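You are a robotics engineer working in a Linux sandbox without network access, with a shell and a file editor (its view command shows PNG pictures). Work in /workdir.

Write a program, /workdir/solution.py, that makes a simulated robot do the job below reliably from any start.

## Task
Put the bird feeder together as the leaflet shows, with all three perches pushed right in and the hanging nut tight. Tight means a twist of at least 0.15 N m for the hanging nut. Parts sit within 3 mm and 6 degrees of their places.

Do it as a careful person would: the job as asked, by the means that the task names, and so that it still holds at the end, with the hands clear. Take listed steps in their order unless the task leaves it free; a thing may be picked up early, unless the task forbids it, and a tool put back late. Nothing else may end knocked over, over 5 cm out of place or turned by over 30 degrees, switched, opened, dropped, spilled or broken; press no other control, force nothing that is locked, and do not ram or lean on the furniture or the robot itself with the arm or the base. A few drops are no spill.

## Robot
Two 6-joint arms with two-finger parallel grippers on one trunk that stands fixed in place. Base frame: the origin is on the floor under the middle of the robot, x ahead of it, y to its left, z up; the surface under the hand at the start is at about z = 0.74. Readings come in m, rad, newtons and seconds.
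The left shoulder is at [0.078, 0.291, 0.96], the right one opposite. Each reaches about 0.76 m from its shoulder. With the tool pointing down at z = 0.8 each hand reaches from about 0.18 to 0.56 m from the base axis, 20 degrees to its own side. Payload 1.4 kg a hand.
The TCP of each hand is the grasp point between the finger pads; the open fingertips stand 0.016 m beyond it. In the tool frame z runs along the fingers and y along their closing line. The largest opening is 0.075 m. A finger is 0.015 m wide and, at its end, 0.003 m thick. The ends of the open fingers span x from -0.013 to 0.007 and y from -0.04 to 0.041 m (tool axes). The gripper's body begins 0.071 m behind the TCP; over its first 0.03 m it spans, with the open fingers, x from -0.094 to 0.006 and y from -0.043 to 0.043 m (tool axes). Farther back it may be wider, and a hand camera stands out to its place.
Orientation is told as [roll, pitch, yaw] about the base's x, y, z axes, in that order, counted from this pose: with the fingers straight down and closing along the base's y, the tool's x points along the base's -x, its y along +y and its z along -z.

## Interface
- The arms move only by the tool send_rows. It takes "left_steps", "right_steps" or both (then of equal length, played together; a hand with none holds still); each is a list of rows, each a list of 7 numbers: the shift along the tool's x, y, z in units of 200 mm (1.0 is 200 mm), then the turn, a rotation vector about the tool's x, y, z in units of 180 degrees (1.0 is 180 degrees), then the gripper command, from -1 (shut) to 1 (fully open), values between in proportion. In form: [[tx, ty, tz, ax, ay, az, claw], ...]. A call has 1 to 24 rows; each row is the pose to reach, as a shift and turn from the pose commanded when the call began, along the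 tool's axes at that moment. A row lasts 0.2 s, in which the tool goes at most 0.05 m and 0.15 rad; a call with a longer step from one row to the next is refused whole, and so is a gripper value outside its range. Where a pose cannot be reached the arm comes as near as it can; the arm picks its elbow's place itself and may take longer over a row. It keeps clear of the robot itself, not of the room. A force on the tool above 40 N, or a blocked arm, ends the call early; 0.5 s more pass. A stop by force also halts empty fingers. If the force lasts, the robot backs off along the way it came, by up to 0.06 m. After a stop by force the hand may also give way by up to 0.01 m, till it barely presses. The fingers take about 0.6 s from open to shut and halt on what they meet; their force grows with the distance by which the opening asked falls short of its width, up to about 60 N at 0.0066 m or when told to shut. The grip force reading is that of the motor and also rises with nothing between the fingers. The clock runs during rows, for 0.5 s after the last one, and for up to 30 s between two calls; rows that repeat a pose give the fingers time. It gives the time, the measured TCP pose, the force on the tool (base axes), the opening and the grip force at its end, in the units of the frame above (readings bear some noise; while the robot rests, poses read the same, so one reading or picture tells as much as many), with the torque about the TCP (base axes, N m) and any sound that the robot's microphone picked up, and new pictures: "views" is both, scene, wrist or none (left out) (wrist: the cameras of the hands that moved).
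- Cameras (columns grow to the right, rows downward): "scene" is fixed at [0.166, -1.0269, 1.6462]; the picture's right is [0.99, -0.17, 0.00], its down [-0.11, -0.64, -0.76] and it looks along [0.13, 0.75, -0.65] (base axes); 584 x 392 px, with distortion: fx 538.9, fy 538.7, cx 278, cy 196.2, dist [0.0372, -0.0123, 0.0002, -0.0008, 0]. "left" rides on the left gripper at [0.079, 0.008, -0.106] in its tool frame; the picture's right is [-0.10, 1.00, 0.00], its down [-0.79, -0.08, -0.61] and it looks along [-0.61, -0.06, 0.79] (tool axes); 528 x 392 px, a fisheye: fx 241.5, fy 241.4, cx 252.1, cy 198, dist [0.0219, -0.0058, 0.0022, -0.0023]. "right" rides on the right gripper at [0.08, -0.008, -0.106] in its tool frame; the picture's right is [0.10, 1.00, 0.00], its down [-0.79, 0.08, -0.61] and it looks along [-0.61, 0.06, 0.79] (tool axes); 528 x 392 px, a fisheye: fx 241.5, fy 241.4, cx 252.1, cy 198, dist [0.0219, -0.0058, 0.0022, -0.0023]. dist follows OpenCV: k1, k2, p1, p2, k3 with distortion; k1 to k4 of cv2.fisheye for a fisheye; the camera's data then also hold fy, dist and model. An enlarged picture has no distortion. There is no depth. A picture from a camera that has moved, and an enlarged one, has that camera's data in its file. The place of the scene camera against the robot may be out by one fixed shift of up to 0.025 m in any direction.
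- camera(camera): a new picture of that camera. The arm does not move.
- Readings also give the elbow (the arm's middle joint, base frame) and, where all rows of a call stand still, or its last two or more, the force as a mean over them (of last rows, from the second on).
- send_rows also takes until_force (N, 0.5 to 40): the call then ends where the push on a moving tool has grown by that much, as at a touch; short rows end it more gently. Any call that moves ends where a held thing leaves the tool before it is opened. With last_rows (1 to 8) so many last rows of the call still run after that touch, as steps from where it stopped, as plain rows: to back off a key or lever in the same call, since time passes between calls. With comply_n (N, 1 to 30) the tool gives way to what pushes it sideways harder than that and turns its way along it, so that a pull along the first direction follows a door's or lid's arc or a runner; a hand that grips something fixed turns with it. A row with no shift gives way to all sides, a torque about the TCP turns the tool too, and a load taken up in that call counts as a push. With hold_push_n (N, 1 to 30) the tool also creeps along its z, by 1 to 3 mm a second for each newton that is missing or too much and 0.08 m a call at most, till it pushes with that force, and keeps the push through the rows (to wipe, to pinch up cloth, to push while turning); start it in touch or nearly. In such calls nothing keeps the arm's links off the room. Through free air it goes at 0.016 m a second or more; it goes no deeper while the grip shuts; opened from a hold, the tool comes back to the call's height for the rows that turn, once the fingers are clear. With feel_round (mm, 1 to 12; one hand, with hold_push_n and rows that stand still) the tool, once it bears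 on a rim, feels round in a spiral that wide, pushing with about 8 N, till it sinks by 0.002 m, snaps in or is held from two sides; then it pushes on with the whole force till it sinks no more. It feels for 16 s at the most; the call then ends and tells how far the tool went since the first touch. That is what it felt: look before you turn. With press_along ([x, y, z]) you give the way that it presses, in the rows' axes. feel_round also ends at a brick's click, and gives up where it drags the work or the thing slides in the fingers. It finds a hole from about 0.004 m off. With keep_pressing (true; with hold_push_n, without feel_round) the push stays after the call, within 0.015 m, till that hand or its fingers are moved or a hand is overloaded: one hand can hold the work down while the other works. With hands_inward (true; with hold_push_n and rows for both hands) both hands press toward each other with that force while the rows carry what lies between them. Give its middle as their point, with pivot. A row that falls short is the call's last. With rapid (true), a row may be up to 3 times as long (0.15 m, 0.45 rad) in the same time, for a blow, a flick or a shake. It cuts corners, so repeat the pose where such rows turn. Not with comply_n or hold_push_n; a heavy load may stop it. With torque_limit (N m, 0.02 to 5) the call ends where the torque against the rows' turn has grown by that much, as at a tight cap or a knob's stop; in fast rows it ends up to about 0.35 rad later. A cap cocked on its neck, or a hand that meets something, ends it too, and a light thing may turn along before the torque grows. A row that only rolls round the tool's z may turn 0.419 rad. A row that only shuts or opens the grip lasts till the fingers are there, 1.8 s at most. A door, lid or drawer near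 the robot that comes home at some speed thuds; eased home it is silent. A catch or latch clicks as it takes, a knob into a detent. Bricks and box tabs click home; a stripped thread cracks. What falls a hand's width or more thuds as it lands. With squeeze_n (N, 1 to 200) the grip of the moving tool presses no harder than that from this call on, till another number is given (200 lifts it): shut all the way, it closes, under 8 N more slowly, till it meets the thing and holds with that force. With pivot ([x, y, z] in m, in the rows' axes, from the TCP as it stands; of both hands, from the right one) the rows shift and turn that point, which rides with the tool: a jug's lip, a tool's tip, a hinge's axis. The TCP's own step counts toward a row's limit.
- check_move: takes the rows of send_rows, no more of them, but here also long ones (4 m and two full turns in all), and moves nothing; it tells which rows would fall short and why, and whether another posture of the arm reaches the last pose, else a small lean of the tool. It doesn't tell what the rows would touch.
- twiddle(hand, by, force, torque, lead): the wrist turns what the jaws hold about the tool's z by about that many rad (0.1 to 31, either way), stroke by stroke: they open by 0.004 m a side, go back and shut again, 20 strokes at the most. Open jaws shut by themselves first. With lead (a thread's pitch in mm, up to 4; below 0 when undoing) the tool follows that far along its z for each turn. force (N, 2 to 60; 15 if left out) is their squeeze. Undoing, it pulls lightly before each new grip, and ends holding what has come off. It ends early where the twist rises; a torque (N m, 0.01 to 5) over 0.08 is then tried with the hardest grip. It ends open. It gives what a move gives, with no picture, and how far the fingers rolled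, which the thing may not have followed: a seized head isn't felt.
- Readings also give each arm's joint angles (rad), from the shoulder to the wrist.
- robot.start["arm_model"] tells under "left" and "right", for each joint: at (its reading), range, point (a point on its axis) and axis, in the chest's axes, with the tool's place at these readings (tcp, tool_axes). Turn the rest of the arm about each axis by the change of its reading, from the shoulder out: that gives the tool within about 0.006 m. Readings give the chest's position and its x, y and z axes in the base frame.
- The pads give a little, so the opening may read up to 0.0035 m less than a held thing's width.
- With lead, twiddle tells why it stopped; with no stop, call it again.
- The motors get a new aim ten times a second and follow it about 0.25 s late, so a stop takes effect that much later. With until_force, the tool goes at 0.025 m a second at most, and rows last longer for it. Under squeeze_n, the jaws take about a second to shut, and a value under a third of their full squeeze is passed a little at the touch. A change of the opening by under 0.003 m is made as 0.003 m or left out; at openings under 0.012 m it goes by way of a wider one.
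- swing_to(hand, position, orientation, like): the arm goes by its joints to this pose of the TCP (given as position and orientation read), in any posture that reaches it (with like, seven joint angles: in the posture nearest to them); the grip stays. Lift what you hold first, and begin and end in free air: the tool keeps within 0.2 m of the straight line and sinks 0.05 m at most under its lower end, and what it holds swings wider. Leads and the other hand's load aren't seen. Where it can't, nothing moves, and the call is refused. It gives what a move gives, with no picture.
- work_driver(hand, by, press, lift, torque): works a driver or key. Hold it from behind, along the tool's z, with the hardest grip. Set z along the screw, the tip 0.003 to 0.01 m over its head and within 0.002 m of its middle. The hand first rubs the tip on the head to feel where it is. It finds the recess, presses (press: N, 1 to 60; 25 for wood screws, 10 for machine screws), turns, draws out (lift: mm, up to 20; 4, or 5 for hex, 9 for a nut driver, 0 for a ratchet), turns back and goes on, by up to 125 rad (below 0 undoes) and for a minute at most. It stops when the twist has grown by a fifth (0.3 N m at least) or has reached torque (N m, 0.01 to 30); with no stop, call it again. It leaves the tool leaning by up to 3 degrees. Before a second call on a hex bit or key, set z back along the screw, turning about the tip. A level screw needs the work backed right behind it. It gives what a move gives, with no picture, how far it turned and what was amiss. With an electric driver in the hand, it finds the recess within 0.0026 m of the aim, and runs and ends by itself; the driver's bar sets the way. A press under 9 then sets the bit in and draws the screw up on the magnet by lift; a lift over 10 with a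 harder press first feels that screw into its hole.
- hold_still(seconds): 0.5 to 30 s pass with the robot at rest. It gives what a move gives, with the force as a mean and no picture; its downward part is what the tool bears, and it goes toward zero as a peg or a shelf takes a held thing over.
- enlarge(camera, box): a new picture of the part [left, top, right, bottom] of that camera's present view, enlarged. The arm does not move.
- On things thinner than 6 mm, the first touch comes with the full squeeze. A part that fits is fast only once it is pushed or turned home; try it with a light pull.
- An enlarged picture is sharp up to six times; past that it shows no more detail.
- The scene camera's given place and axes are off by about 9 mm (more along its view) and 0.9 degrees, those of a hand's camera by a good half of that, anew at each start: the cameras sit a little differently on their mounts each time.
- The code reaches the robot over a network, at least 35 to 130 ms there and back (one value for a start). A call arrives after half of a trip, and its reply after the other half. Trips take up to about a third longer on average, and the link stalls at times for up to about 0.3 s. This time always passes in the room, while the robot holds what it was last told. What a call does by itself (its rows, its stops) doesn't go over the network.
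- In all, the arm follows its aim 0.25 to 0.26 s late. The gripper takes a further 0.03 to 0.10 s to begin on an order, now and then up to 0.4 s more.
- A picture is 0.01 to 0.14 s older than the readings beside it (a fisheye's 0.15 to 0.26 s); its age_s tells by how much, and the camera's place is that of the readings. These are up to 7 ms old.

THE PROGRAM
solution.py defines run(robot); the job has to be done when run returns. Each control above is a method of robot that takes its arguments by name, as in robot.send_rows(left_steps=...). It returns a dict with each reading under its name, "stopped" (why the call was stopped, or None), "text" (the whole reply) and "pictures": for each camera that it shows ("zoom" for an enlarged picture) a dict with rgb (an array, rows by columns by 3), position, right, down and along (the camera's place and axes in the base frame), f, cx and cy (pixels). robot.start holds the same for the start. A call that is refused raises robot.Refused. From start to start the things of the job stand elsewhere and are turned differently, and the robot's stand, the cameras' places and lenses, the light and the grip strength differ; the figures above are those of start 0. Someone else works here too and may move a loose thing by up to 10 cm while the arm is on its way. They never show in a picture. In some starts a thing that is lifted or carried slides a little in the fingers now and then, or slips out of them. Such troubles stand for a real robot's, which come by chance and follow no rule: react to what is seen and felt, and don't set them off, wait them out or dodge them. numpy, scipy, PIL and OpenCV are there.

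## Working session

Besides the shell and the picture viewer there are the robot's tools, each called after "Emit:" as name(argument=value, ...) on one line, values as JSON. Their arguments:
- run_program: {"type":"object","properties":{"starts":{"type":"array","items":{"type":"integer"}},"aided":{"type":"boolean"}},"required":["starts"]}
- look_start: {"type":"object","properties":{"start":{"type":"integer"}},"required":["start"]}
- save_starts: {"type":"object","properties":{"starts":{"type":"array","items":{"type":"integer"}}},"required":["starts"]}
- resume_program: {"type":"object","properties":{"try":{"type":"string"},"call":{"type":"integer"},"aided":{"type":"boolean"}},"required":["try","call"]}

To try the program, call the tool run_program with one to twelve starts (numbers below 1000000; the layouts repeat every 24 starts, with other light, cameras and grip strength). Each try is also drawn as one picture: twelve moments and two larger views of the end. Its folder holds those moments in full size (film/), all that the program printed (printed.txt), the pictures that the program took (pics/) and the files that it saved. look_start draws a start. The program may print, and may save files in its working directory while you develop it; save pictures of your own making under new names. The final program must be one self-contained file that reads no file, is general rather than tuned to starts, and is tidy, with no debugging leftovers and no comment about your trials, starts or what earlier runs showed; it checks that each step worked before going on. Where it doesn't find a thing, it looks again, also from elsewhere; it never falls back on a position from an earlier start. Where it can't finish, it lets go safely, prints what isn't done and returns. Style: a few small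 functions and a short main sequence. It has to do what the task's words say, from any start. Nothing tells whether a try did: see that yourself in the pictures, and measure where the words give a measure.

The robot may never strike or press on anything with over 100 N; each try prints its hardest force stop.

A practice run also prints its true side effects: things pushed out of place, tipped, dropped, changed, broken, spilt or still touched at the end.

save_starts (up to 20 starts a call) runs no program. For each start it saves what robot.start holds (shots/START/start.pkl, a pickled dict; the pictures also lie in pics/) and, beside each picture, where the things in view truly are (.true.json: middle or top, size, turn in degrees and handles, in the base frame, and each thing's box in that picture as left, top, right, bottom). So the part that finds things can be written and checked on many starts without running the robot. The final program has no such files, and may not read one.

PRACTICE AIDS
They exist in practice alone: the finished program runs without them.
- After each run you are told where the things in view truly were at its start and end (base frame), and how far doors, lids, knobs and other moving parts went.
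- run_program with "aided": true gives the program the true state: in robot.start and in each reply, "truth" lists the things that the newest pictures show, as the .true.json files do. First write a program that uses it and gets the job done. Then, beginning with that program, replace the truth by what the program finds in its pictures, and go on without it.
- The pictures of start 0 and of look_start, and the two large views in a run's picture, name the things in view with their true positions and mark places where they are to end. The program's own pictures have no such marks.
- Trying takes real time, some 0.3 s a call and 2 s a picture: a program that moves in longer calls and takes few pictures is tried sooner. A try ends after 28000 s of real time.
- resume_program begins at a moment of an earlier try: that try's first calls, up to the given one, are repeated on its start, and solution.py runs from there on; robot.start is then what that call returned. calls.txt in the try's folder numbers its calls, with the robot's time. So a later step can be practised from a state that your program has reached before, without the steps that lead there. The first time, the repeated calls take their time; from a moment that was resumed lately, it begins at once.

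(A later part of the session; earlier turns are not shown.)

```bash
cd /workdir; cat src/a_geometry.py src/b_belief.py
```

```text
"""Puts the bird feeder together with two arms, guided by the cameras on the hands.

One Kalman filter holds the errors of both arms and cameras and the poses of all parts. It is fed by
fitting drawings of the parts to the edges in enlarged pictures. Grips and paths are planned on it.

Lengths are in metres, but in the drawings in millimetres. A pose is a 4x4 matrix, and most helpers
take stacks of poses too. A twist is a shift and a rotation vector, about the pose's own origin.
"""
from contextlib import suppress

import cv2
import numpy as np
from numpy import array, pi
from numpy.linalg import inv, solve
from scipy.linalg import block_diag
from scipy.sparse.csgraph import dijkstra
from scipy.spatial import ConvexHull
from scipy.spatial.distance import cdist
from scipy.spatial.transform import Rotation

MM, DEG = 1e-3, pi / 180
X, Y, Z = np.eye(3)
SAME = np.eye(4)
TABLE, BOARD = 0.74, 0.749                     # heights of their tops
BOARD_SIZE = array([0.34, 0.84])
FINGERS_DOWN = np.diag([-1.0, 1, -1, 1])
OPEN = 0.075


class Trouble(Exception):
    """A step did not work out."""


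class Slip(Trouble):
    """A part has slipped out of the fingers."""


# ---------------------------------------------------------------- geometry

def norm(v):
    return np.linalg.norm(v, axis=-1)


def unit(v):
    return v / (norm(v)[..., None] + 1e-12)


def wrap(angle, period=2 * pi):
    return (angle + period / 2) % period - period / 2


def rot(v):
    return Rotation.from_rotvec(np.reshape(v, (-1, 3))).as_matrix().reshape(np.shape(v) + (3,))


def frame(at=(0, 0, 0), turn=(0, 0, 0)):
    at, turn = np.broadcast_arrays(array(at, float), array(turn, float))
    pose = np.tile(SAME, at.shape[:-1] + (1, 1))
    pose[..., :3, :3], pose[..., :3, 3] = rot(np.array(turn)), at
    return pose


def shift(axis, length):
    return frame(at=np.multiply.outer(length, axis))


def spin(axis, angle):
    return frame(turn=np.multiply.outer(angle, axis))


def chain(*stacks):
    """Every product of one pose from each stack."""
    result = SAME[None]
    for stack in stacks:
        result = (result[:, None] @ np.reshape(stack, (1, -1, 4, 4))).reshape(-1, 4, 4)
    return result


def apply(pose, points):
    return points @ np.swapaxes(pose[..., :3, :3], -1, -2) + (pose[:3, 3] if pose.ndim == 2 else pose[..., None, :3, 3])


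def nudge(pose, twist):
    return frame(pose[:3, 3] + twist[..., :3], twist[..., 3:]) @ frame(-pose[:3, 3]) @ pose


def twist_between(start, end):
    turn = Rotation.from_matrix(end[..., :3, :3] @ np.swapaxes(start[..., :3, :3], -1, -2)).as_rotvec()
    return np.concatenate([end[..., :3, 3] - start[..., :3, 3], turn], -1)


def lever(offset):
    """Turns a twist about one point into the same twist about a point at this offset."""
    matrix = np.eye(6)
    matrix[:3, 3:] = np.cross(offset, np.eye(3))
    return matrix


def both(pose):
    """The pose's rotation, for both halves of a twist."""
    return np.kron(np.eye(2), pose[:3, :3])


def spread(*sigmas):
    """Covariance of a twist from six deviations in millimetres and degrees."""
    return np.diag((array(sigmas) * np.repeat([MM, DEG], 3)) ** 2)


def best(choices):
    """Of tuples that begin with a mark, the one with the highest."""
    return max(choices, key=lambda choice: choice[0])


def angles(count):
    return np.arange(count) * 2 * pi / count


def along(first, last, count):
    return first + (last - first) * (np.arange(count)[:, None] + 0.5) / max(count, 1)


# ---------------------------------------------------------------- drawings

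class Lathe:
    """A solid of revolution from its (radius, height) outline, drawn counter-clockwise."""

    def __init__(self, outline, pose=SAME):
        self.pose, self.back = pose, inv(pose)
        self.a = array(outline, float) * MM
        self.b = np.roll(self.a, -1, 0)
        self.normal = unit(self.b - self.a)[:, ::-1] * [1, -1]
        self.real = self.a[:, 0] + self.b[:, 0] > 0

    def edges(self, eye, step):
        """Points on rims and silhouettes, their tangents and outward directions, and which are sharp."""
        eye = apply(self.back, eye)
        bearing, found = np.arctan2(eye[1], eye[0]), []
        for a, b, n, before, real in zip(self.a, self.b, self.normal, np.roll(self.normal, 1, 0), self.real):
            if a[0] > 0:
                t = bearing + angles(int(np.clip(2 * pi * a[0] / step, 12, 120)))
                out, bisector = np.c_[np.cos(t), np.sin(t), 0 * t], unit(n + before)
                found.append((out * a[0] + Z * a[1], np.cross(Z, out), out * bisector[0] + Z * bisector[1],
                              np.full(len(t), n @ before < 0.9)))
            cosine = (a[0] - n[1] * (eye[2] - a[1]) / n[0]) / (norm(eye[:2]) + 1e-9) if abs(n[0]) > 1e-3 else 2
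            if real and abs(cosine) < 1:
                p = along(a, b, int(norm(b - a) / step + 0.6))
                for t in bearing + np.arccos(cosine) * array([1, -1]):
                    out, one = array([np.cos(t), np.sin(t), 0]), np.ones((len(p), 1))
                    found.append((p[:, :1] * out + p[:, 1:] * Z, one * (Z * n[0] - out * n[1]),
                                  one * (out * n[0] + Z * n[1]), np.ones(len(p), bool)))
        points, tangents, outward, sharp = map(np.concatenate, zip(*found))
        return apply(self.pose, points), tangents @ self.back[:3, :3], outward @ self.back[:3, :3], sharp

    def hit(self, eye, rays):
        """How far along each ray the solid is first met, in ray lengths."""
        p, d = apply(self.back, eye), rays @ self.pose[:3, :3]
        a, b, n = self.a[self.real], self.b[self.real], self.normal[self.real]
        nr, nz = n.T
        k, m = (a * n).sum(1) - nz * p[2], nz * d[:, 2:]
        dd, pd, pp = (d[:, :2] ** 2).sum(1)[:, None], (d[:, :2] @ p[:2])[:, None], p[:2] @ p[:2]
        with np.errstate(all="ignore"):
            root = nr * np.sqrt(k * k * dd + 2 * k * m * pd + m * m * pp - nr * nr * (pp * dd - pd * pd))
            t = (np.stack([root, -root]) - nr * nr * pd - k * m) / (nr * nr * dd - m * m)
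            r, z = np.sqrt(pp + 2 * t * pd + t * t * dd) - a[:, 0], p[2] + t * d[:, 2:] - a[:, 1]
            within = (z * nr >= r * nz) & (z * nr - r * nz <= norm(b - a)) & (abs(r * nr + z * nz) < 1e-6)
            return np.where(within & (t > 0), t, np.inf).min((0, 2))


class Hull:
    """A convex solid from its corners."""

    def __init__(self, corners, pose=SAME):
        corners = apply(pose, array(corners, float) * MM)
        hull = ConvexHull(corners)
        self.planes, normal = hull.equations, hull.equations[:, :3]
        self.lines = [(*corners[np.delete(face, k)], unit(normal[i] + normal[j]), normal[i] @ normal[j] < 0.85)
                      for i, face in enumerate(hull.simplices) for k, j in enumerate(hull.neighbors[i])
                      if j > i and normal[i] @ normal[j] < 0.9999]

    def edges(self, eye, step):
        found = []
        for a, b, outward, sharp in self.lines:
            p = along(a, b, int(norm(b - a) / step + 0.6))
            one = np.ones((len(p), 1))
            found.append((p, one * unit(b - a), one * outward, np.full(len(p), sharp)))
        return tuple(map(np.concatenate, zip(*found)))

    def hit(self, eye, rays):
        slope = rays @ self.planes[:, :3].T
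        with np.errstate(all="ignore"):
            t = -(self.planes[:, :3] @ eye + self.planes[:, 3]) / slope
        near, far = np.where(slope < 0, t, -np.inf).max(1), np.where(slope > 0, t, np.inf).min(1)
        return np.where((near < far) & (near > 0), near, np.inf)


def box(xs, ys, zs):
    return [(x, y, z) for x in xs for y in ys for z in zs]


def first_hit(solids, pose, eye, rays):
    eye, rays = apply(inv(pose), eye), rays @ pose[:3, :3]
    return np.min([solid.hit(eye, rays) for solid in solids], 0)


class Kind:
    """What is known of a part: its drawing, cylinders round it, how its colour stands out from grey,
    its pose at rest, the tilts at which it may lie after a fall, the turn after which it repeats,
    and the height at which its drawing is cut off."""

    def __init__(self, name, solids, bulk, colour, rest=SAME, falls=(), period=0.0, clear=False, cut=-1.0):
        self.name, self.solids, self.colour, self.bulk = name, solids, array(colour), [cylinder(*c) for c in bulk]
        self.rest, self.falls, self.period, self.clear, self.cut = rest, array(falls) * DEG, period, clear, cut
        self.skin = np.concatenate([cylinder_points(*c[:4]) for c in self.bulk])
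        self.middle = (self.skin.min(0) + self.skin.max(0)) / 2 * Z
        self.radius = norm(self.skin - self.middle).max()

    def lying(self, tilt):
        """The pose at this tilt in which it touches the ground below its middle."""
        pose = spin(Y, tilt) @ frame(-self.middle)
        outline = np.vstack([solid.edges(X, 2 * MM)[0] for solid in self.solids])
        return shift(Z, -apply(pose, outline)[:, 2].min()) @ pose


def cylinder(radius, low, high, pose=SAME, bore=-1000):
    return pose, radius * MM, low * MM, high * MM, bore * MM


def cylinder_points(pose, radius, low, high):
    t = angles(int(radius / 0.003) + 4)
    heights = np.linspace(low, high, int((high - low) / 0.02) + 2)
    return apply(pose, array([(radius * np.cos(a), radius * np.sin(a), z) for a in t for z in heights]))


THIRDS = spin(Z, angles(3))
LYING = spin(Y, pi / 2)
FLOOR, ROD_TOP = 13.5 * MM, 182 * MM
SOCKETS, PORTS = (THIRDS @ shift(Z, height * MM) @ LYING for height in (24, 41))
EYE = shift(Z, 27.6 * MM) @ LYING

DISH = Kind("dish",
            [Lathe([(0, 0), (65.5, 0), (68.4, 24.2), (72.8, 24.2), (72.8, 24.3), (68.4, 24.3), (62.7, 13.5), (0, 13.5)]),
             Lathe([(0, 13.5), (3, 13.5), (3, 180.8), (1.8, 182), (0, 182)])]
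            + [Hull(box((31, 43.7), (s * 3.6, s * 8.5), (13.5, 19.2)) + box((31, 43.7), (s * 5.5,), (20.8,)), third)
               for third in THIRDS for s in (1, -1)],
            [(73, 0, 13), (73, 13, 22, SAME, 62), (3, 13, 182)], (0, 1.12, 0.1), period=2 * pi / 3)
CONE = Kind("cone", [Lathe([(3.6, 0), (19, 0), (19, 12), (6.5, 27), (3.6, 27)])],
            [(19, 0, 14), (13, 14, 27)], (0, -0.53, 2.27), falls=(0, 90, 130, 180))
COLLAR = Kind("collar",
              [Lathe([(20.4, 0), (28, 0), (28, 50), (23.8, 50), (23.8, 57), (22.8, 59), (20.3, 59)])]
              + [Lathe([(0, 24), (7.9, 24), (7.9, 48), (5.5, 48), (4, 46.5), (4, 29), (0, 29)], s) for s in SOCKETS]
              + [Lathe([(0, 26), (7, 26), (7, 28.7), (5.5, 28.7), (5.5, 28.4), (0, 28.4)], port) for port in PORTS]
              + [Hull(box((25, 43.8), (-2.6, 2.6), (0, 20)), third) for third in THIRDS],
              [(28, 0, 50), (24, 50, 59)] + [(8, 27, 48, s) for s in SOCKETS], (0, 1.36, 0.06),
              falls=(0, -30, -90, 180), period=2 * pi / 3)
PERCH = Kind("perch", [Lathe([(0, 0), (2.8, 0), (4, 1.2), (4, 18), (6, 18), (6, 72), (4, 74), (0, 74)])],
             [(6, 0, 74)], (0.8, -0.45, 0.69), shift(Z, 14 * MM) @ LYING @ shift(Z, -37 * MM), (90, 72, 108), 2 * pi)
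TUBE = Kind("tube", [Lathe([(24.4, 0), (27.3, 0), (27.3, 85), (24.4, 85)])], [(27.5, 0, 85)], (0, 0.19, -0.04),
            falls=(0, 90), clear=True)
ROOF = Kind("roof", [Lathe([(3.4, 0), (55, 0), (55, 1.9), (28.8, 13), (12.6, 18), (12.6, 32.7), (3.4, 32.7)])],
            [(55, 0, 6), (42, 6, 13), (28, 13, 18), (13, 18, 33)], (0, -1.37, 1.41), falls=(0, 25, 144, 180))
NUT = Kind("nut",
           [Lathe([(3.2, 0), (12, 0), (12.9, 1), (12.9, 11), (12, 12), (8.85, 12), (8.85, 14), (7.1, 16), (3.2, 16)]),
            Lathe(np.c_[11.85 + 2.55 * np.cos(angles(16)), 2.55 * np.sin(angles(16))], EYE)],
           [(13, 0, 14), (14.5, -2.6, 2.6, EYE)], (0, -0.55, 1.34),
           shift(Z, 9 * MM) @ spin(Y, 110 * DEG) @ shift(Z, -21 * MM), (110, 0), 2 * pi)
CRADLES = Kind("cradles", [], [(11, z, z + 6, shift(X, 9 * MM)) for z in (20, 60.5)], (0, 0, 0))
LUGS = Kind("lugs", DISH.solids[2:], [(44, 13.5, 21)], (0, 0, 0), period=DISH.period)
ROD = Kind("rod", [Lathe([(0, -41), (2.95, -41), (2.95, -1), (1.9, 0), (0, 0)])], [(3, -40, 0)], (0, 0, 0), cut=-0.04)
TIPS = Kind("fingertips",
            [Hull(box((6, -6), (s * 37.5, s * 39.8), (16,)) + box((6,), (s * 37.5, s * 44.9), (-11.4,))
                  + box((-26.9,), (s * 37.5, s * 39.8), (-11.4,))) for s in (1, -1)],
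            [(18, -46, 46, spin(X, pi / 2))], (-1, 0, 0), cut=-0.011)

# The hand, drawn a little too large for what it hides, and as spheres (x, y, z, radius) for what it may touch.
FINGER = [Hull(box((-10, 9), (-1, 4), (18,)) + box((-44, 9), (-1, 17), (-32,))),
          Hull(box((-44, 9), (0, 17), (-32,)) + box((-96, 9), (0, 31), (-58, -72)))]
FINGERS = {1: FINGER, -1: [Hull(box((-10, 9), (1, -4), (18,)) + box((-44, 9), (1, -17), (-32,))),
                           Hull(box((-44, 9), (0, -17), (-32,)) + box((-96, 9), (0, -31), (-58, -72)))]}
PALM = [Hull(box((-96, 9), (-46, 46), (-68, -100))), Hull(box((-78, -10), (-34, 34), (-100, -210))),
        Hull(box((62, 106), (-24, 24), (-112, -134)))]
FINGER_BALLS = array([(-4, 2, 13, 3), (4, 2, 13, 3), (-7, 2, 3, 4), (3, 2, 3, 4), (-14, 4, -9, 6), (1, 4, -9, 6),
                      (-23, 6, -22, 9), (-2, 6, -22, 9), (-37, 10, -38, 12), (-5, 10, -38, 12), (-82, 14, -62, 13),
                      (-57, 14, -56, 15), (-32, 14, -56, 15), (-8, 14, -58, 15)]) * MM
PALM_BALLS = array([(x, y, -87, 18) for x in (-77, -44, -11) for y in (-27, 0, 27)]
                   + [(-44, 0, -125, 33), (-44, 0, -166, 42), (0, 0, -128, 8), (20, 0, -125, 8), (40, 0, -122, 8),
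                      (58, 0, -119, 8), (85, 0, -114, 25)]) * MM


# ---------------------------------------------------------------- what is believed

class Body:
    """Something with a pose, kept in its parent's frame, and with six errors in the filter."""
    size = 6

    def __init__(self, belief, parent=None, local=SAME):
        self.belief, self.parent, self.local = belief, parent, local
        self.errors = belief.add(self)

    @property
    def pose(self):
        return self.local if self.parent is None else self.parent.pose @ self.local

    def jacobian(self):
        """The twist of this body for each error in the filter."""
        result = np.zeros((6, len(self.belief.cov)))
        result[:, self.errors] = np.eye(6)
        if self.parent is None:
            return result
        offset = self.pose[:3, 3] - self.parent.pose[:3, 3]
        return both(self.parent.pose) @ result + lever(offset) @ self.parent.jacobian()

    def seen_from(self, other):
        return self.jacobian() - lever(self.pose[:3, 3] - other.pose[:3, 3]) @ other.jacobian()

    def correct(self, change):
        self.local = nudge(self.local, change)

    def place(self, parent, local, doubt, pivot=None):
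        """Forgets what was known, and takes this pose with this covariance."""
        self.parent, self.local = parent, local
        self.belief.cov[self.errors] = self.belief.cov[:, self.errors] = 0
        self.loosen(doubt, pivot)

    def loosen(self, doubt, pivot=None):
        """Adds a covariance, which may be given about a pivot: a pose in the parent's frame."""
        change = np.eye(self.size) if pivot is None else lever(self.local[:3, 3] - pivot[:3, 3]) @ both(pivot)
        self.belief.cov[self.errors, self.errors] += change @ doubt @ change.T

    def attach(self, parent):
        """Lets the body ride on another, or on nothing, from now on, from where it is."""
        change = np.eye(len(self.belief.cov))
        change[self.errors] = both(parent.pose).T @ self.seen_from(parent) if parent else self.jacobian()
        self.belief.cov = change @ self.belief.cov @ change.T
        self.parent, self.local = parent, inv(parent.pose) @ self.pose if parent else self.pose


class Belief:
    """An extended Kalman filter over the errors of all bodies."""

    def __init__(self):
        self.bodies, self.cov = [], np.zeros((0, 0))

    def add(self, body):
        self.bodies.append(body)
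        self.cov = np.pad(self.cov, (0, body.size))
        return slice(len(self.cov) - body.size, len(self.cov))

    def update(self, jacobian, doubt, twist, information):
        """Takes in a twist that was fitted under the prior `doubt`, with the information that the fit added."""
        cross = self.cov @ jacobian.T
        change = cross @ solve(doubt, twist)
        self.cov = self.cov - cross @ solve(np.eye(6) + information @ doubt, information) @ cross.T
        self.cov = (self.cov + self.cov.T) / 2 + np.diag((0.05 * change) ** 2)
        for body in self.bodies:
            body.correct(change[body.errors])


class Part(Body):
    def __init__(self, belief, kind, parent=None, local=SAME):
        super().__init__(belief, parent, local)
        self.kind, self.known, self.strayed, self.picked_at = kind, False, False, None

    @property
    def middle(self):
        return apply(self.pose, self.kind.middle)

    def rest(self, x, y, yaw, off):
        """Takes the part to rest on the board about here."""
        lean = 0.05 if self.kind.rest is SAME else 3
        height = {PERCH: 4, NUT: 1}.get(self.kind, 0.1)
        self.place(None, frame((x, y, BOARD), Z * yaw) @ self.kind.rest,
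                   spread(off, off, height, lean, lean, 10 if self.kind.period else 0.1))
        self.known = True

    def rest_again(self, off):
        """Takes the part to rest on the board below where it was last believed."""
        self.rest(*spot_of(self.pose, self.kind), off)

    def lose(self):
        """Notes that the part is not where it was believed, and may have fallen."""
        self.rest_again(30)
        self.known, self.strayed = False, len(self.kind.falls) > 0

    def rides_on(self, body):
        return self is body or self.parent is body or isinstance(self.parent, Part) and self.parent.rides_on(body)


def spot_of(pose, kind):
    """The x, y and yaw of a part that rests on the board."""
    x, y, _ = pose[:3, 0 if kind.rest is SAME else 2]
    return array([*apply(pose, kind.middle)[:2], np.arctan2(y, x)])


def turned(axis, start, end):
    return np.arctan2(np.cross(start, end) @ axis, (start * end).sum(-1) - (start @ axis) * (end @ axis))


class Linkage:
    """The six joints of an arm as the robot itself reckons them."""

    def __init__(self, start, side):
        model, real = start["arm_model"][side], [0, 1, 3, 4, 5, 6]
        chest, origin = array(start["chest axes"]), array(start["chest position"])
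        self.zero, self.limits = array(model["at"])[real], array(model["range"])[real]
        self.points, self.axes = array(model["point"])[real] @ chest + origin, unit(array(model["axis"])[real] @ chest)
        self.tool = frame(array(model["tcp"]) @ chest + origin,
                          Rotation.from_matrix((array(model["tool_axes"]) @ chest).T).as_rotvec())
        to_wrist = np.linalg.lstsq(np.c_[self.axes[4], -self.axes[5]], self.points[5] - self.points[4], rcond=None)[0]
        self.wrist = self.points[4] + to_wrist[0] * self.axes[4]
        self.ahead = np.cross(self.axes[1], Z)

    def links(self, joints):
        """How far each link has moved from where it was at the zero readings."""
        moves = frame(self.points, self.axes * (joints - self.zero)[..., None]) @ frame(-self.points)
        for k in range(1, 6):
            moves[..., k, :, :] = moves[..., k - 1, :, :] @ moves[..., k, :, :]
        return moves

    def forward(self, joints):
        return self.links(joints)[..., 5, :, :] @ self.tool

    def inverse(self, pose):
        """The joint angles, elbow up, for a pose of the tool; not a number where it is too far."""
        move, across = pose @ inv(self.tool), self.axes[1]
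        wrist = move[..., :3, :3] @ self.wrist + move[..., :3, 3]
        swing = turned(Z, self.ahead, wrist - self.points[0])
        rest = rot(np.multiply.outer(-swing, Z)) @ move[..., :3, :3]
        pointing = rest @ self.axes[5]
        pitch = turned(across, np.cross(across, self.axes[5]), np.cross(across, pointing))
        rest = rot(np.multiply.outer(-pitch, across)) @ rest
        bend = turned(self.axes[4], self.axes[5], rest @ self.axes[5])
        rest = rot(np.multiply.outer(-bend, self.axes[4])) @ rest
        roll = turned(self.axes[5], across, rest @ across)
        shoulder, elbow, knuckle, hand = (complex((p - self.points[0]) @ self.ahead, p[2])
                                          for p in (*self.points[1:4], self.wrist))
        goal = norm((wrist - self.points[0])[..., :2]) + 1j * wrist[..., 2] - (hand - knuckle) * np.exp(-1j * pitch)
        a, b, c = abs(elbow - shoulder), abs(knuckle - elbow), abs(goal - shoulder)
        with np.errstate(invalid="ignore"):
            upper = (goal - shoulder) / c * a * np.exp(1j * np.arccos((a * a + c * c - b * b) / (2 * a * c)))
            lift = -np.angle(upper / (elbow - shoulder))
            fold = -np.angle((goal - shoulder - upper) / (knuckle - elbow)) - lift
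            joints = self.zero + np.stack([swing * self.axes[0, 2], lift, fold, pitch - lift - fold, bend, roll], -1)
            return self.limits.mean(1) + wrap(joints - self.limits.mean(1))

    def screws(self, joints, point):
        """The twist at this point of the tool for a turn of each joint."""
        moves = self.links(joints)
        axes = (moves[..., :3, :3] @ self.axes[..., None])[..., 0]
        through = (moves[..., :3, :3] @ self.points[..., None])[..., 0] + moves[..., :3, 3]
        point = moves[..., 5, :3, :3] @ apply(self.tool, point) + moves[..., 5, :3, 3]
        return np.concatenate([np.cross(axes, point[..., None, :] - through), axes], -1)


class Hand(Body):
    """Where a hand truly is. Its errors: shift of the base, joint offsets, sag, and play that changes with moves."""
    size = 21
    OFFSETS, SAG, PLAY = slice(3, 9), slice(9, 15), slice(15, 21)
    PLAY_SIZE = array([0.08, 0.08, 0.08, 0.15, 0.15, 0.2]) * DEG
    WEIGHT_AT = array([-0.044, 0, -0.11])

    def __init__(self, belief, start, side):
        super().__init__(belief)
        self.side, self.linkage = side, Linkage(start, side)
        self.joints, self.gap = self.linkage.zero, OPEN
        self.values = np.zeros(self.size)
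        self.values[self.SAG] = array([0, 0, 0, 3.5, 4, 0]) * DEG
        self.loosen(np.diag(np.r_[0.01, 0.008, 0.008, array([0.7, 0.7, 0.7, 3.5, 1.2, 3, 0, 2, 2, 2, 2, 1]) * DEG,
                                  self.PLAY_SIZE] ** 2))
        self.camera, self.tips = Body(belief), Part(belief, TIPS, self)
        self.lens = Picture(start["pictures"][side])
        self.mount = inv(tool_pose(start, side)) @ self.lens.read_pose
        self.camera.place(self, self.mount, spread(3, 3, 5, 0.5, 0.5, 0.5), self.mount)

    def load(self, joints):
        return -self.linkage.screws(joints, self.WEIGHT_AT)[..., 2]

    def bias(self, joints):
        return self.values[self.OFFSETS] + self.values[self.PLAY] + self.values[self.SAG] * self.load(joints)

    def pose_at(self, joints):
        return frame(self.values[:3]) @ self.linkage.forward(joints + self.bias(joints))

    def joints_for(self, pose):
        """The readings at which the hand truly is at this pose."""
        true = self.linkage.inverse(frame(-self.values[:3]) @ pose)
        return true - self.bias(np.nan_to_num(true) - self.values[self.OFFSETS])

    @property
    def pose(self):
        return self.local

    def jacobian(self):
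        screws = self.linkage.screws(self.joints + self.bias(self.joints), np.zeros(3)).T
        result = np.zeros((6, len(self.belief.cov)))
        result[:, self.errors] = np.c_[np.eye(6)[:, :3], screws, screws * self.load(self.joints), screws]
        return result

    def correct(self, change):
        self.values = self.values + change
        self.local = self.pose_at(self.joints)

    def read(self, pose):
        """Takes a new reading of the tool's pose; the play is forgotten as far as the arm has moved."""
        joints = self.linkage.inverse(pose)
        if np.isfinite(joints).all():
            play = np.arange(len(self.belief.cov))[self.errors][self.PLAY]
            kept = np.exp(-abs(joints - self.joints).max() / 0.3)
            self.belief.cov[play] *= kept
            self.belief.cov[:, play] *= kept
            self.belief.cov[play, play] += (1 - kept ** 2) * self.PLAY_SIZE ** 2
            self.values[self.PLAY] *= kept
            self.joints = joints
        self.local = self.pose_at(self.joints)

    def solids(self):
        return [(FINGERS[s], self.pose @ shift(Y, s * self.gap / 2)) for s in (1, -1)] + [(PALM, self.pose)]


def tool_pose(readings, side):
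    turn = Rotation.from_euler("xyz", readings[side + "_orientation"]).as_rotvec()
    return frame(readings[side + "_position"], turn) @ FINGERS_DOWN
```

```bash
cd /workdir; cat src/f_handle.py src/h_job.py
```

```text
# ---------------------------------------------------------------- handling

ROUND = spin(Z, angles(18))
FEEDER_WEIGHT = 10                                 # in newtons; the loose parts weigh next to nothing


class Grip:
    """Ways to hold a part: poses of the tool in its frame, turns that leave it the same, width, squeeze,
    how much wider the fingers open, poses that are second best, and poses for a part that has fallen over."""

    def __init__(self, poses, turns, width, squeeze, slack=22, makeshift=(), righting=()):
        self.poses, self.worth = array([*poses, *makeshift]), np.repeat([1, 0.4], [len(poses), len(makeshift)])
        self.righting = array([*poses, *righting])
        self.turns, self.width, self.squeeze = turns, width * MM, squeeze
        self.gap = min((width + slack) * MM, OPEN)

    def holds(self, arm):
        return arm.claw == -1 and abs(arm.gap - self.width + 0.001) < 0.004


def tip_grips(heights, tilts, yaws=0.0, across=SAME):
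    """Poses of the tool that hold with the ends of the fingers at these heights of a part's axis."""
    return chain(shift(Z, array(heights) * MM), across, hand_poses(0 * Z, yaws, array(tilts) * DEG), shift(Z, -0.01))


def side_grips(heights, tilts):
    """Tip grips in which the hand leans toward the part's x, with its camera on top or below."""
    return np.vstack([tip_grips(heights, tilts), tip_grips(heights, -array(tilts), pi)])


GRIPS = {
    DISH: Grip(tip_grips((160, 177), (-30, -15, 0), angles(18)), SAME[None], 6, 60),
    CONE: Grip(np.vstack([tip_grips(9.5, (12, 16, 20)), tip_grips(11, (-10, -25))]), ROUND, 38, 35,
               righting=side_grips((6, 10), (30, 40, 50, 65, 75, 85, 95, 110, 135))),
    COLLAR: Grip(tip_grips(46, (-30, 12, 16, 20), angles(18)[:6]), THIRDS, 56, 55,
                 righting=side_grips((30, 46), (45, 60, 75, 90, 135))),
    PERCH: Grip(tip_grips(49.5, (-25, -15, -5, 5, 12), pi, inv(LYING)), spin(Z, angles(36)), 12, 60, 8,
                np.vstack([tip_grips(49.5, (-10, 0), 0, inv(LYING)),
                           tip_grips(49.5, (-10, 0, 12, 24), pi, inv(LYING))]) @ shift(Z, -0.004)),
    TUBE: Grip(tip_grips((55, 70), (-55, -40, -25, -10)), ROUND, 54.6, 20, righting=side_grips(55, (45, 60, 75))),
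    ROOF: Grip(tip_grips(26, (-45, -30, -15, 0, 12)), ROUND, 25.2, 45),
    NUT: Grip(tip_grips(6, (-130, -110, -95, -80, -70, 70, 90, 110, 130)), ROUND, 26, 45, 18,
              righting=side_grips(6, (25, 40))),
}


def rate_ways(arm, part, way, holds, grip=None):
    """The marks for bringing a part along a way, for each turn and hold."""
    grip = grip or GRIPS[part.kind]
    return arm.rate(way @ (grip.turns[:, None] @ holds)[:, :, None], [grip.gap, grip.width], part)


def approach(tools, length):
    """These poses of the tool, drawn back as steeply as the pads allow."""
    across = tools[..., :3, 1]
    return frame(unit(Z - across * across[..., 2:]) * length) @ tools


def rate_grasps(arm, part, holds):
    """The marks for taking a part where it is, for each turn and hold."""
    grip = GRIPS[part.kind]
    tools = part.pose @ grip.turns[:, None] @ holds
    return arm.rate(np.stack([approach(tools, 0.045), tools], 2), [grip.gap, grip.width], part)


def from_over(pose):
    return shift(Z, array([0.045, 0])) @ pose


def plan_carry(bench, part, way, detour=0.0):
    """The mark, arm and hold for picking a part up and bringing it along a way. A hold that can only be taken
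    after the part has been moved counts with the share `detour`."""
    plans, holds = [], GRIPS[part.kind].poses
    ends = [rate_ways(arm, part, way, holds).max(0) * GRIPS[part.kind].worth for arm in bench.arms]
    for arm, marks in zip(bench.arms, array(ends)):
        if marks.any():
            marks[marks > 0] *= rate_grasps(arm, part, holds[marks > 0]).max(0)
        plans.append((marks.max(), arm, holds[marks.argmax()]))
    if detour * np.max(ends) > best(plans)[0]:
        lifted = max(rate_grasps(arm, part, holds).max() for arm in bench.arms)
        plans.append((detour * np.max(ends) * lifted ** 0.3, None, None))
    return best(plans)


def open_for(arm, part, joints):
    """Opens the fingers round a part, a little wider than they need if there is room in this posture."""
    gaps = np.minimum(GRIPS[part.kind].gap + array([0, 0.005, 0.01]), OPEN)
    arm.grip(max(gaps, key=lambda gap: gap + min(3 * (arm.clearance(joints[None], [gap], part)[0] - 0.002), 0)))


def grasp(arm, part, hold):
    """Shuts the hand on a part."""
    grip, marks = GRIPS[part.kind], rate_grasps(arm, part, hold[None])
    if not marks.any():
        raise Trouble("the %s arm cannot reach the %s" % (arm.side, part.kind.name))
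    hold = grip.turns[marks.argmax()] @ hold
    open_for(arm, part, arm.joints_for(part.pose @ hold))
    arm.travel(approach(part.pose @ hold, 0.045))
    for length in (0.02, 0):
        if not look(arm, part):
            raise Trouble("cannot see the " + part.kind.name)
        arm.settle(approach(part.pose @ hold, length), 1.3 * MM + 0.1 * length)
    arm.grip(0, grip.squeeze)
    if not grip.holds(arm):
        raise Trouble("missed the " + part.kind.name)
    part.picked_at, arm.gripped = None if part.strayed else part.pose, arm.gap
    part.place(arm, inv(hold), spread(0.1, 0.4, 0.1, 1, 0.1, 1))
    allow_slide(part, 2)


def allow_slide(part, size):
    """Allows that a held part has slid by some millimetres, and as many degrees, between the pads."""
    part.loosen(spread(*size * array([1, 0.1, 1, 0.3, 1.3, 0.3])), shift(Z, 0.01))
    part.loosen(spread(0, 0, 0, 0, 0, 1.3 * size * bool(part.kind.period)), part.local)


def pick(arm, part, hold, lift=0.045):
    grasp(arm, part, hold)
    arm.bear(FEEDER_WEIGHT * (part.kind is DISH))
    arm.settle(shift(Z, lift) @ arm.pose, 3 * MM)
    if not look(arm, part):
        raise Trouble("lost the " + part.kind.name)


class Track:
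    """A straight way of a held part along the z of a frame fixed on another part; stations are heights on it."""

    def __init__(self, arm, part, base, frames, stations):
        self.arm, self.part, self.base, grip = arm, part, base, GRIPS[part.kind]
        ways = base.pose @ chain(frames, grip.turns)[:, None] @ shift(Z, array(stations))
        marks = arm.rate(ways @ inv(part.local), [grip.gap, grip.width], part, 4 * MM)
        if marks.max() == 0:
            raise Trouble("the %s arm cannot bring the %s there" % (arm.side, part.kind.name))
        self.frame = chain(frames, grip.turns)[marks.argmax()]
        self.up = (base.pose @ self.frame)[2, :3] * [1, 1, 0]
        self.aside = shift(self.up, 0.8 * MM)      # a level part dips as it starts to move

    def tool(self, height, sway=SAME):
        return self.base.pose @ self.frame @ shift(Z, height) @ self.aside @ sway @ inv(self.part.local)

    @property
    def height(self):
        return (inv(self.base.pose @ self.frame) @ self.part.pose)[2, 3]

    def settle(self, height, within):
        self.arm.settle(self.tool(height), within, self.part.local[:3, 3], self.part.pose[:3, 2])

    def sink(self, stop):
        """Goes down in short steps as long as the part follows; tells whether it got there."""
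        for k, height in enumerate(np.r_[np.arange(self.height - 0.006, stop, -0.006), stop - 0.002, stop - 0.003]):
            self.arm.glide(self.tool(height), 0.25, -min(k, 1) * self.part.pose[:3, 2])
            if self.height < stop + 0.001 or self.height > height + 0.0045:
                break
        return self.height < stop + 0.002

    def wiggle(self, stop):
        """Presses lightly while it leads the part round in a spiral, and turns a keyed one to and fro;
        tells whether the part then goes down."""
        t = np.linspace(0, 1, 100)
        spiral = 2.5 * MM * np.sin(pi * t ** 1.5) * np.exp(8j * pi * t)
        turns = np.sin(6 * pi * t) * 3.5 * DEG * (self.part.kind is COLLAR)
        poses = self.tool(self.height, frame(np.c_[spiral.real, spiral.imag, 0 * t], np.outer(turns, Z)))
        self.arm.follow(self.arm.joints_for(poses), 0.25, -3.5 * self.part.pose[:3, 2], rows=28)
        return self.sink(stop)

    def probe(self, start, stop):
        """Tries again from this height, a little aside or turned; tells whether the part went down anywhere."""
        first, ring = self.aside, np.arctan2(self.up[1], self.up[0]) + array([0, 1, -1, 2, -2, 3]) * pi / 3
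        asides = frame(2.7 * MM * np.c_[np.cos(ring), np.sin(ring), 0 * ring])
        for aside in spin(Z, array([2.5, -2.5, 5, -5]) * DEG) if self.part.kind is COLLAR else asides:
            self.arm.glide(self.tool(start), 0.25, 0 * Z)
            self.aside = first @ aside
            self.settle(start, MM)
            if self.sink(stop):
                return True
        self.aside = first
        return False


def let_go(arm, part, parent):
    arm.bear(0)
    part.attach(parent)
    open_for(arm, part, arm.joints)
    arm.withdraw()


def look_over(arm, parts):
    """Looks at parts that stand together, from half above; tells whether the first was seen."""
    watch_over(arm, parts[0].middle * [1, 1, 0] + Z * (BOARD + 0.04))
    return [look(arm, part) for part in parts][0]


def find_lugs(arm):
    """Looks closely at the lugs, which alone show how the dish is turned."""
    dish, lugs = arm.bench.dish, arm.bench.lugs
    if look_over(arm, [dish]) and (picture := photograph(arm, lugs)):
        dish.loosen(spread(0, 0, 0, 0, 0, 3))
        measure(arm, lugs, picture, [lugs.pose])
        dish.local, lugs.local = lugs.pose, SAME


def set_down(arm, part, goals):
    """Sets a held part down at the easiest of these poses."""
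    grip = GRIPS[part.kind]
    goals = chain(goals, grip.turns)
    marks = arm.rate(from_over(goals[:, None]) @ inv(part.local), [grip.gap, grip.width], part, 4 * MM)
    goal = goals[marks.argmax()]
    arm.travel(shift(Z, 0.02) @ goal @ inv(part.local))
    allow_slide(part, 2)
    look(arm, part)
    arm.settle(shift(Z, 0.009) @ goal @ inv(part.local), 2 * MM)
    arm.glide(shift(Z, -0.002) @ goal @ inv(part.local), 0.15)
    let_go(arm, part, None)
    part.rest_again(5)
    part.strayed = False
    if not look_over(arm, [other for other in (arm.bench.collar,) if other.parent is part] + [part]):
        part.lose()
        take_stock(arm.bench, [part])


def any_spots(bench):
    return bench.dice.uniform([bench.board[0, 0], -0.35, -pi], [bench.board[1, 0], 0.35, pi], (900, 3))


def free_places(bench, part, spots, tilt=None):
    """The poses for those spots (x, y, yaw) at which a part, with all that rides on it, would stand free on the board:
    at rest, or at this tilt."""
    rest = part.kind.lying(np.arccos(part.kind.rest[2, 2]) if tilt is None else tilt)
    load = [other for other in bench.parts if other.known and other.rides_on(part)]
    skin = apply(rest @ inv(part.pose), np.vstack([apply(other.pose, other.kind.skin) for other in load]))
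    skin = np.vstack([skin * [share, share, 1] for share in (0.3, 0.65, 1)])
    on_board = (abs(spots[:, :2] - bench.board.mean(0)) < BOARD_SIZE / 2 - 0.6 * part.kind.bulk[0][1] - 0.015).all(1)
    poses = frame(spots[on_board] * [1, 1, 0] + Z * BOARD, spots[on_board] * Z)
    standing = apply(poses, skin[skin[:, 2] < 0.09])
    room = np.minimum(bench.distance(standing, load, room=False), bench.distance(standing + 0.03 * Z, load))
    return poses[room.min(1, initial=1) > 0.012] @ rest


def arrange(bench, part, mark):
    """Moves a part to the place on the board that gets the best mark, unless its mark is good already."""
    here, spots, top, chosen = part.local, any_spots(bench), 1.5 * mark(), None
    for _ in range(3 * int(top < 1.5 * bench.good)):
        for goal in free_places(bench, part, spots)[:120]:
            part.local = goal
            worth = mark()
            part.local = here
            if worth > top:
                ease, arm, hold = plan_carry(bench, part, from_over(goal))
                if worth * ease ** 0.3 > top:
                    top, chosen = worth * ease ** 0.3, (arm, hold, goal)
        spots = bench.dice.normal(spot_of(chosen[2], part.kind), [0.02, 0.02, 0.25], (25, 3)) if chosen else any_spots(bench)
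    if chosen:
        arm, hold, goal = chosen
        pick(arm, part, hold, 0.02)
        set_down(arm, part, goal)
        park(arm)


def is_amiss(bench, part):
    """Whether a part has fallen over, or into the dish."""
    tilt = np.arccos(np.clip(part.pose[2, 2], -1, 1)) - np.arccos(part.kind.rest[2, 2])
    return part.strayed and not part.parent and (abs(tilt) > 10 * DEG or norm((part.middle - bench.dish.middle)[:2]) < 0.08)


def pick_up_fallen(bench, part):
    """Sets a part that is amiss back on the board: at rest, or leaning so little that it rights itself,
    or else at least in a better place to do so."""
    kind, holds, plans = part.kind, GRIPS[part.kind].righting, []
    takes = [rate_grasps(arm, part, holds).max(0) for arm in bench.arms]
    leans = [lean * DEG for lean in (20, 35, 50) if kind.rest is SAME and lean < 25 + 30 * (kind in (CONE, ROOF))]
    for rank, tilt in enumerate([None, *leans, *(fall for fall in kind.falls if kind.rest is SAME and abs(fall) > 1)]):
        for goal in free_places(bench, part, any_spots(bench), tilt)[:40]:
            for arm, take in zip(bench.arms, takes):
                if take.any():
                    marks = rate_ways(arm, part, from_over(goal), holds[take > 0]).max(0) * take[take > 0]
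                    worth = marks.max() * 0.4 ** rank / (1 + 3 * norm(goal[:2, 3] - part.middle[:2]))
                    plans.append((worth, arm, holds[take > 0][marks.argmax()], goal))
    if not any(plan[0] for plan in plans):
        raise Trouble("cannot pick up the fallen " + kind.name)
    _, arm, hold, goal = best(plans)
    on_rod = norm((part.middle - bench.dish.middle)[:2]) < 0.02
    pick(arm, part, hold, BOARD + ROD_TOP + 0.01 - part.pose[2, 3] if on_rod else 0.045)
    set_down(arm, part, goal)
    park(arm)


def prepare(bench, part, plan, outlook=lambda: 1):
    """Moves the feeder, while its rod is free, and then the part, if that makes for a better plan; gives the plan."""
    if not bench.roof.rides_on(bench.dish):
        arrange(bench, bench.dish, lambda: (ahead := outlook()) and ahead * plan(0.15)[0])
    arrange(bench, part, lambda: plan(0)[0])
    mark, *how = plan(0)
    if mark == 0 or outlook() == 0:
        raise Trouble("there is no room or reach for the " + part.kind.name)
    return how


# ---------------------------------------------------------------- the job

def free_hands(bench):
    """Puts back what a hand still holds, and takes both hands away."""
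    for arm in sorted(bench.arms, key=lambda arm: len(arm.held)):
        for part in [part for part in arm.held if part.parent is arm]:
            set_down(arm, part, free_places(bench, part, any_spots(bench))[:40] if part.picked_at is None else part.picked_at)
        if arm.clearance(arm.joints[None])[0] < 0.005:
            arm.grip(min(arm.gap + 0.02, OPEN))
            with suppress(Trouble):
                arm.withdraw()
        park(arm)
    park(*bench.arms)


def lower_and_open(bench):
    """The last resort: brings what a hand holds straight down until it touches, and lets go of it."""
    for arm in bench.arms:
        if arm.held:
            drop = min(apply(part.pose, part.kind.skin)[:, 2].min() for part in arm.held) - BOARD
            path = arm.line(shift(Z, -drop) @ arm.pose)
            arm.follow(path[np.isfinite(path).all(1)], 0.3, until_force=6)
            let_go(arm, next(part for part in arm.held if part.parent is arm), None)


def do_step(bench, step, part):
    if any(arm.held for arm in bench.arms):
        take_stock(bench, [bench.dish])
    free_hands(bench)
    take_stock(bench, bench.parts)
    for fallen in bench.parts * 3:
        if is_amiss(bench, fallen):
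            pick_up_fallen(bench, fallen)
    step(bench, part)


def attempt(action, bench, *details):
    """Tries an action several times, by and by asking for an easier layout; tells whether it worked."""
    for arm in bench.arms:
        arm.shunned = []
    for bench.good in (0.15, 0.15, 0.15, 0.25, 0.25, 0.35, 0.35):
        try:
            action(bench, *details)
            return True
        except Trouble as why:
            print("trouble:", why)
            for arm in bench.arms:
                arm.shunned += [] if isinstance(why, Slip) else [arm.joints]
    return False


def steps(bench):
    """The leaflet's steps; at the end the perches are pushed home once more."""
    perches = [(fit_perch, perch) for perch in bench.perches]
    return [(stack, bench.cone), (stack, bench.collar), *perches, (stack, bench.tube), (stack, bench.roof),
            (stack, bench.nut), (tighten, bench.nut), *perches]


def run(robot):
    bench = Bench(robot)
    ready = attempt(survey, bench) and attempt(find_parts, bench)
    to_do = steps(bench)
    while ready and to_do and attempt(do_step, bench, *to_do[0]):
        to_do.pop(0)
    if not attempt(free_hands, bench):
        attempt(lower_and_open, bench)
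    for step, part in to_do:
        print("not done: %s (%s)" % (step.__name__.replace("_", " "), part.kind.name))
```

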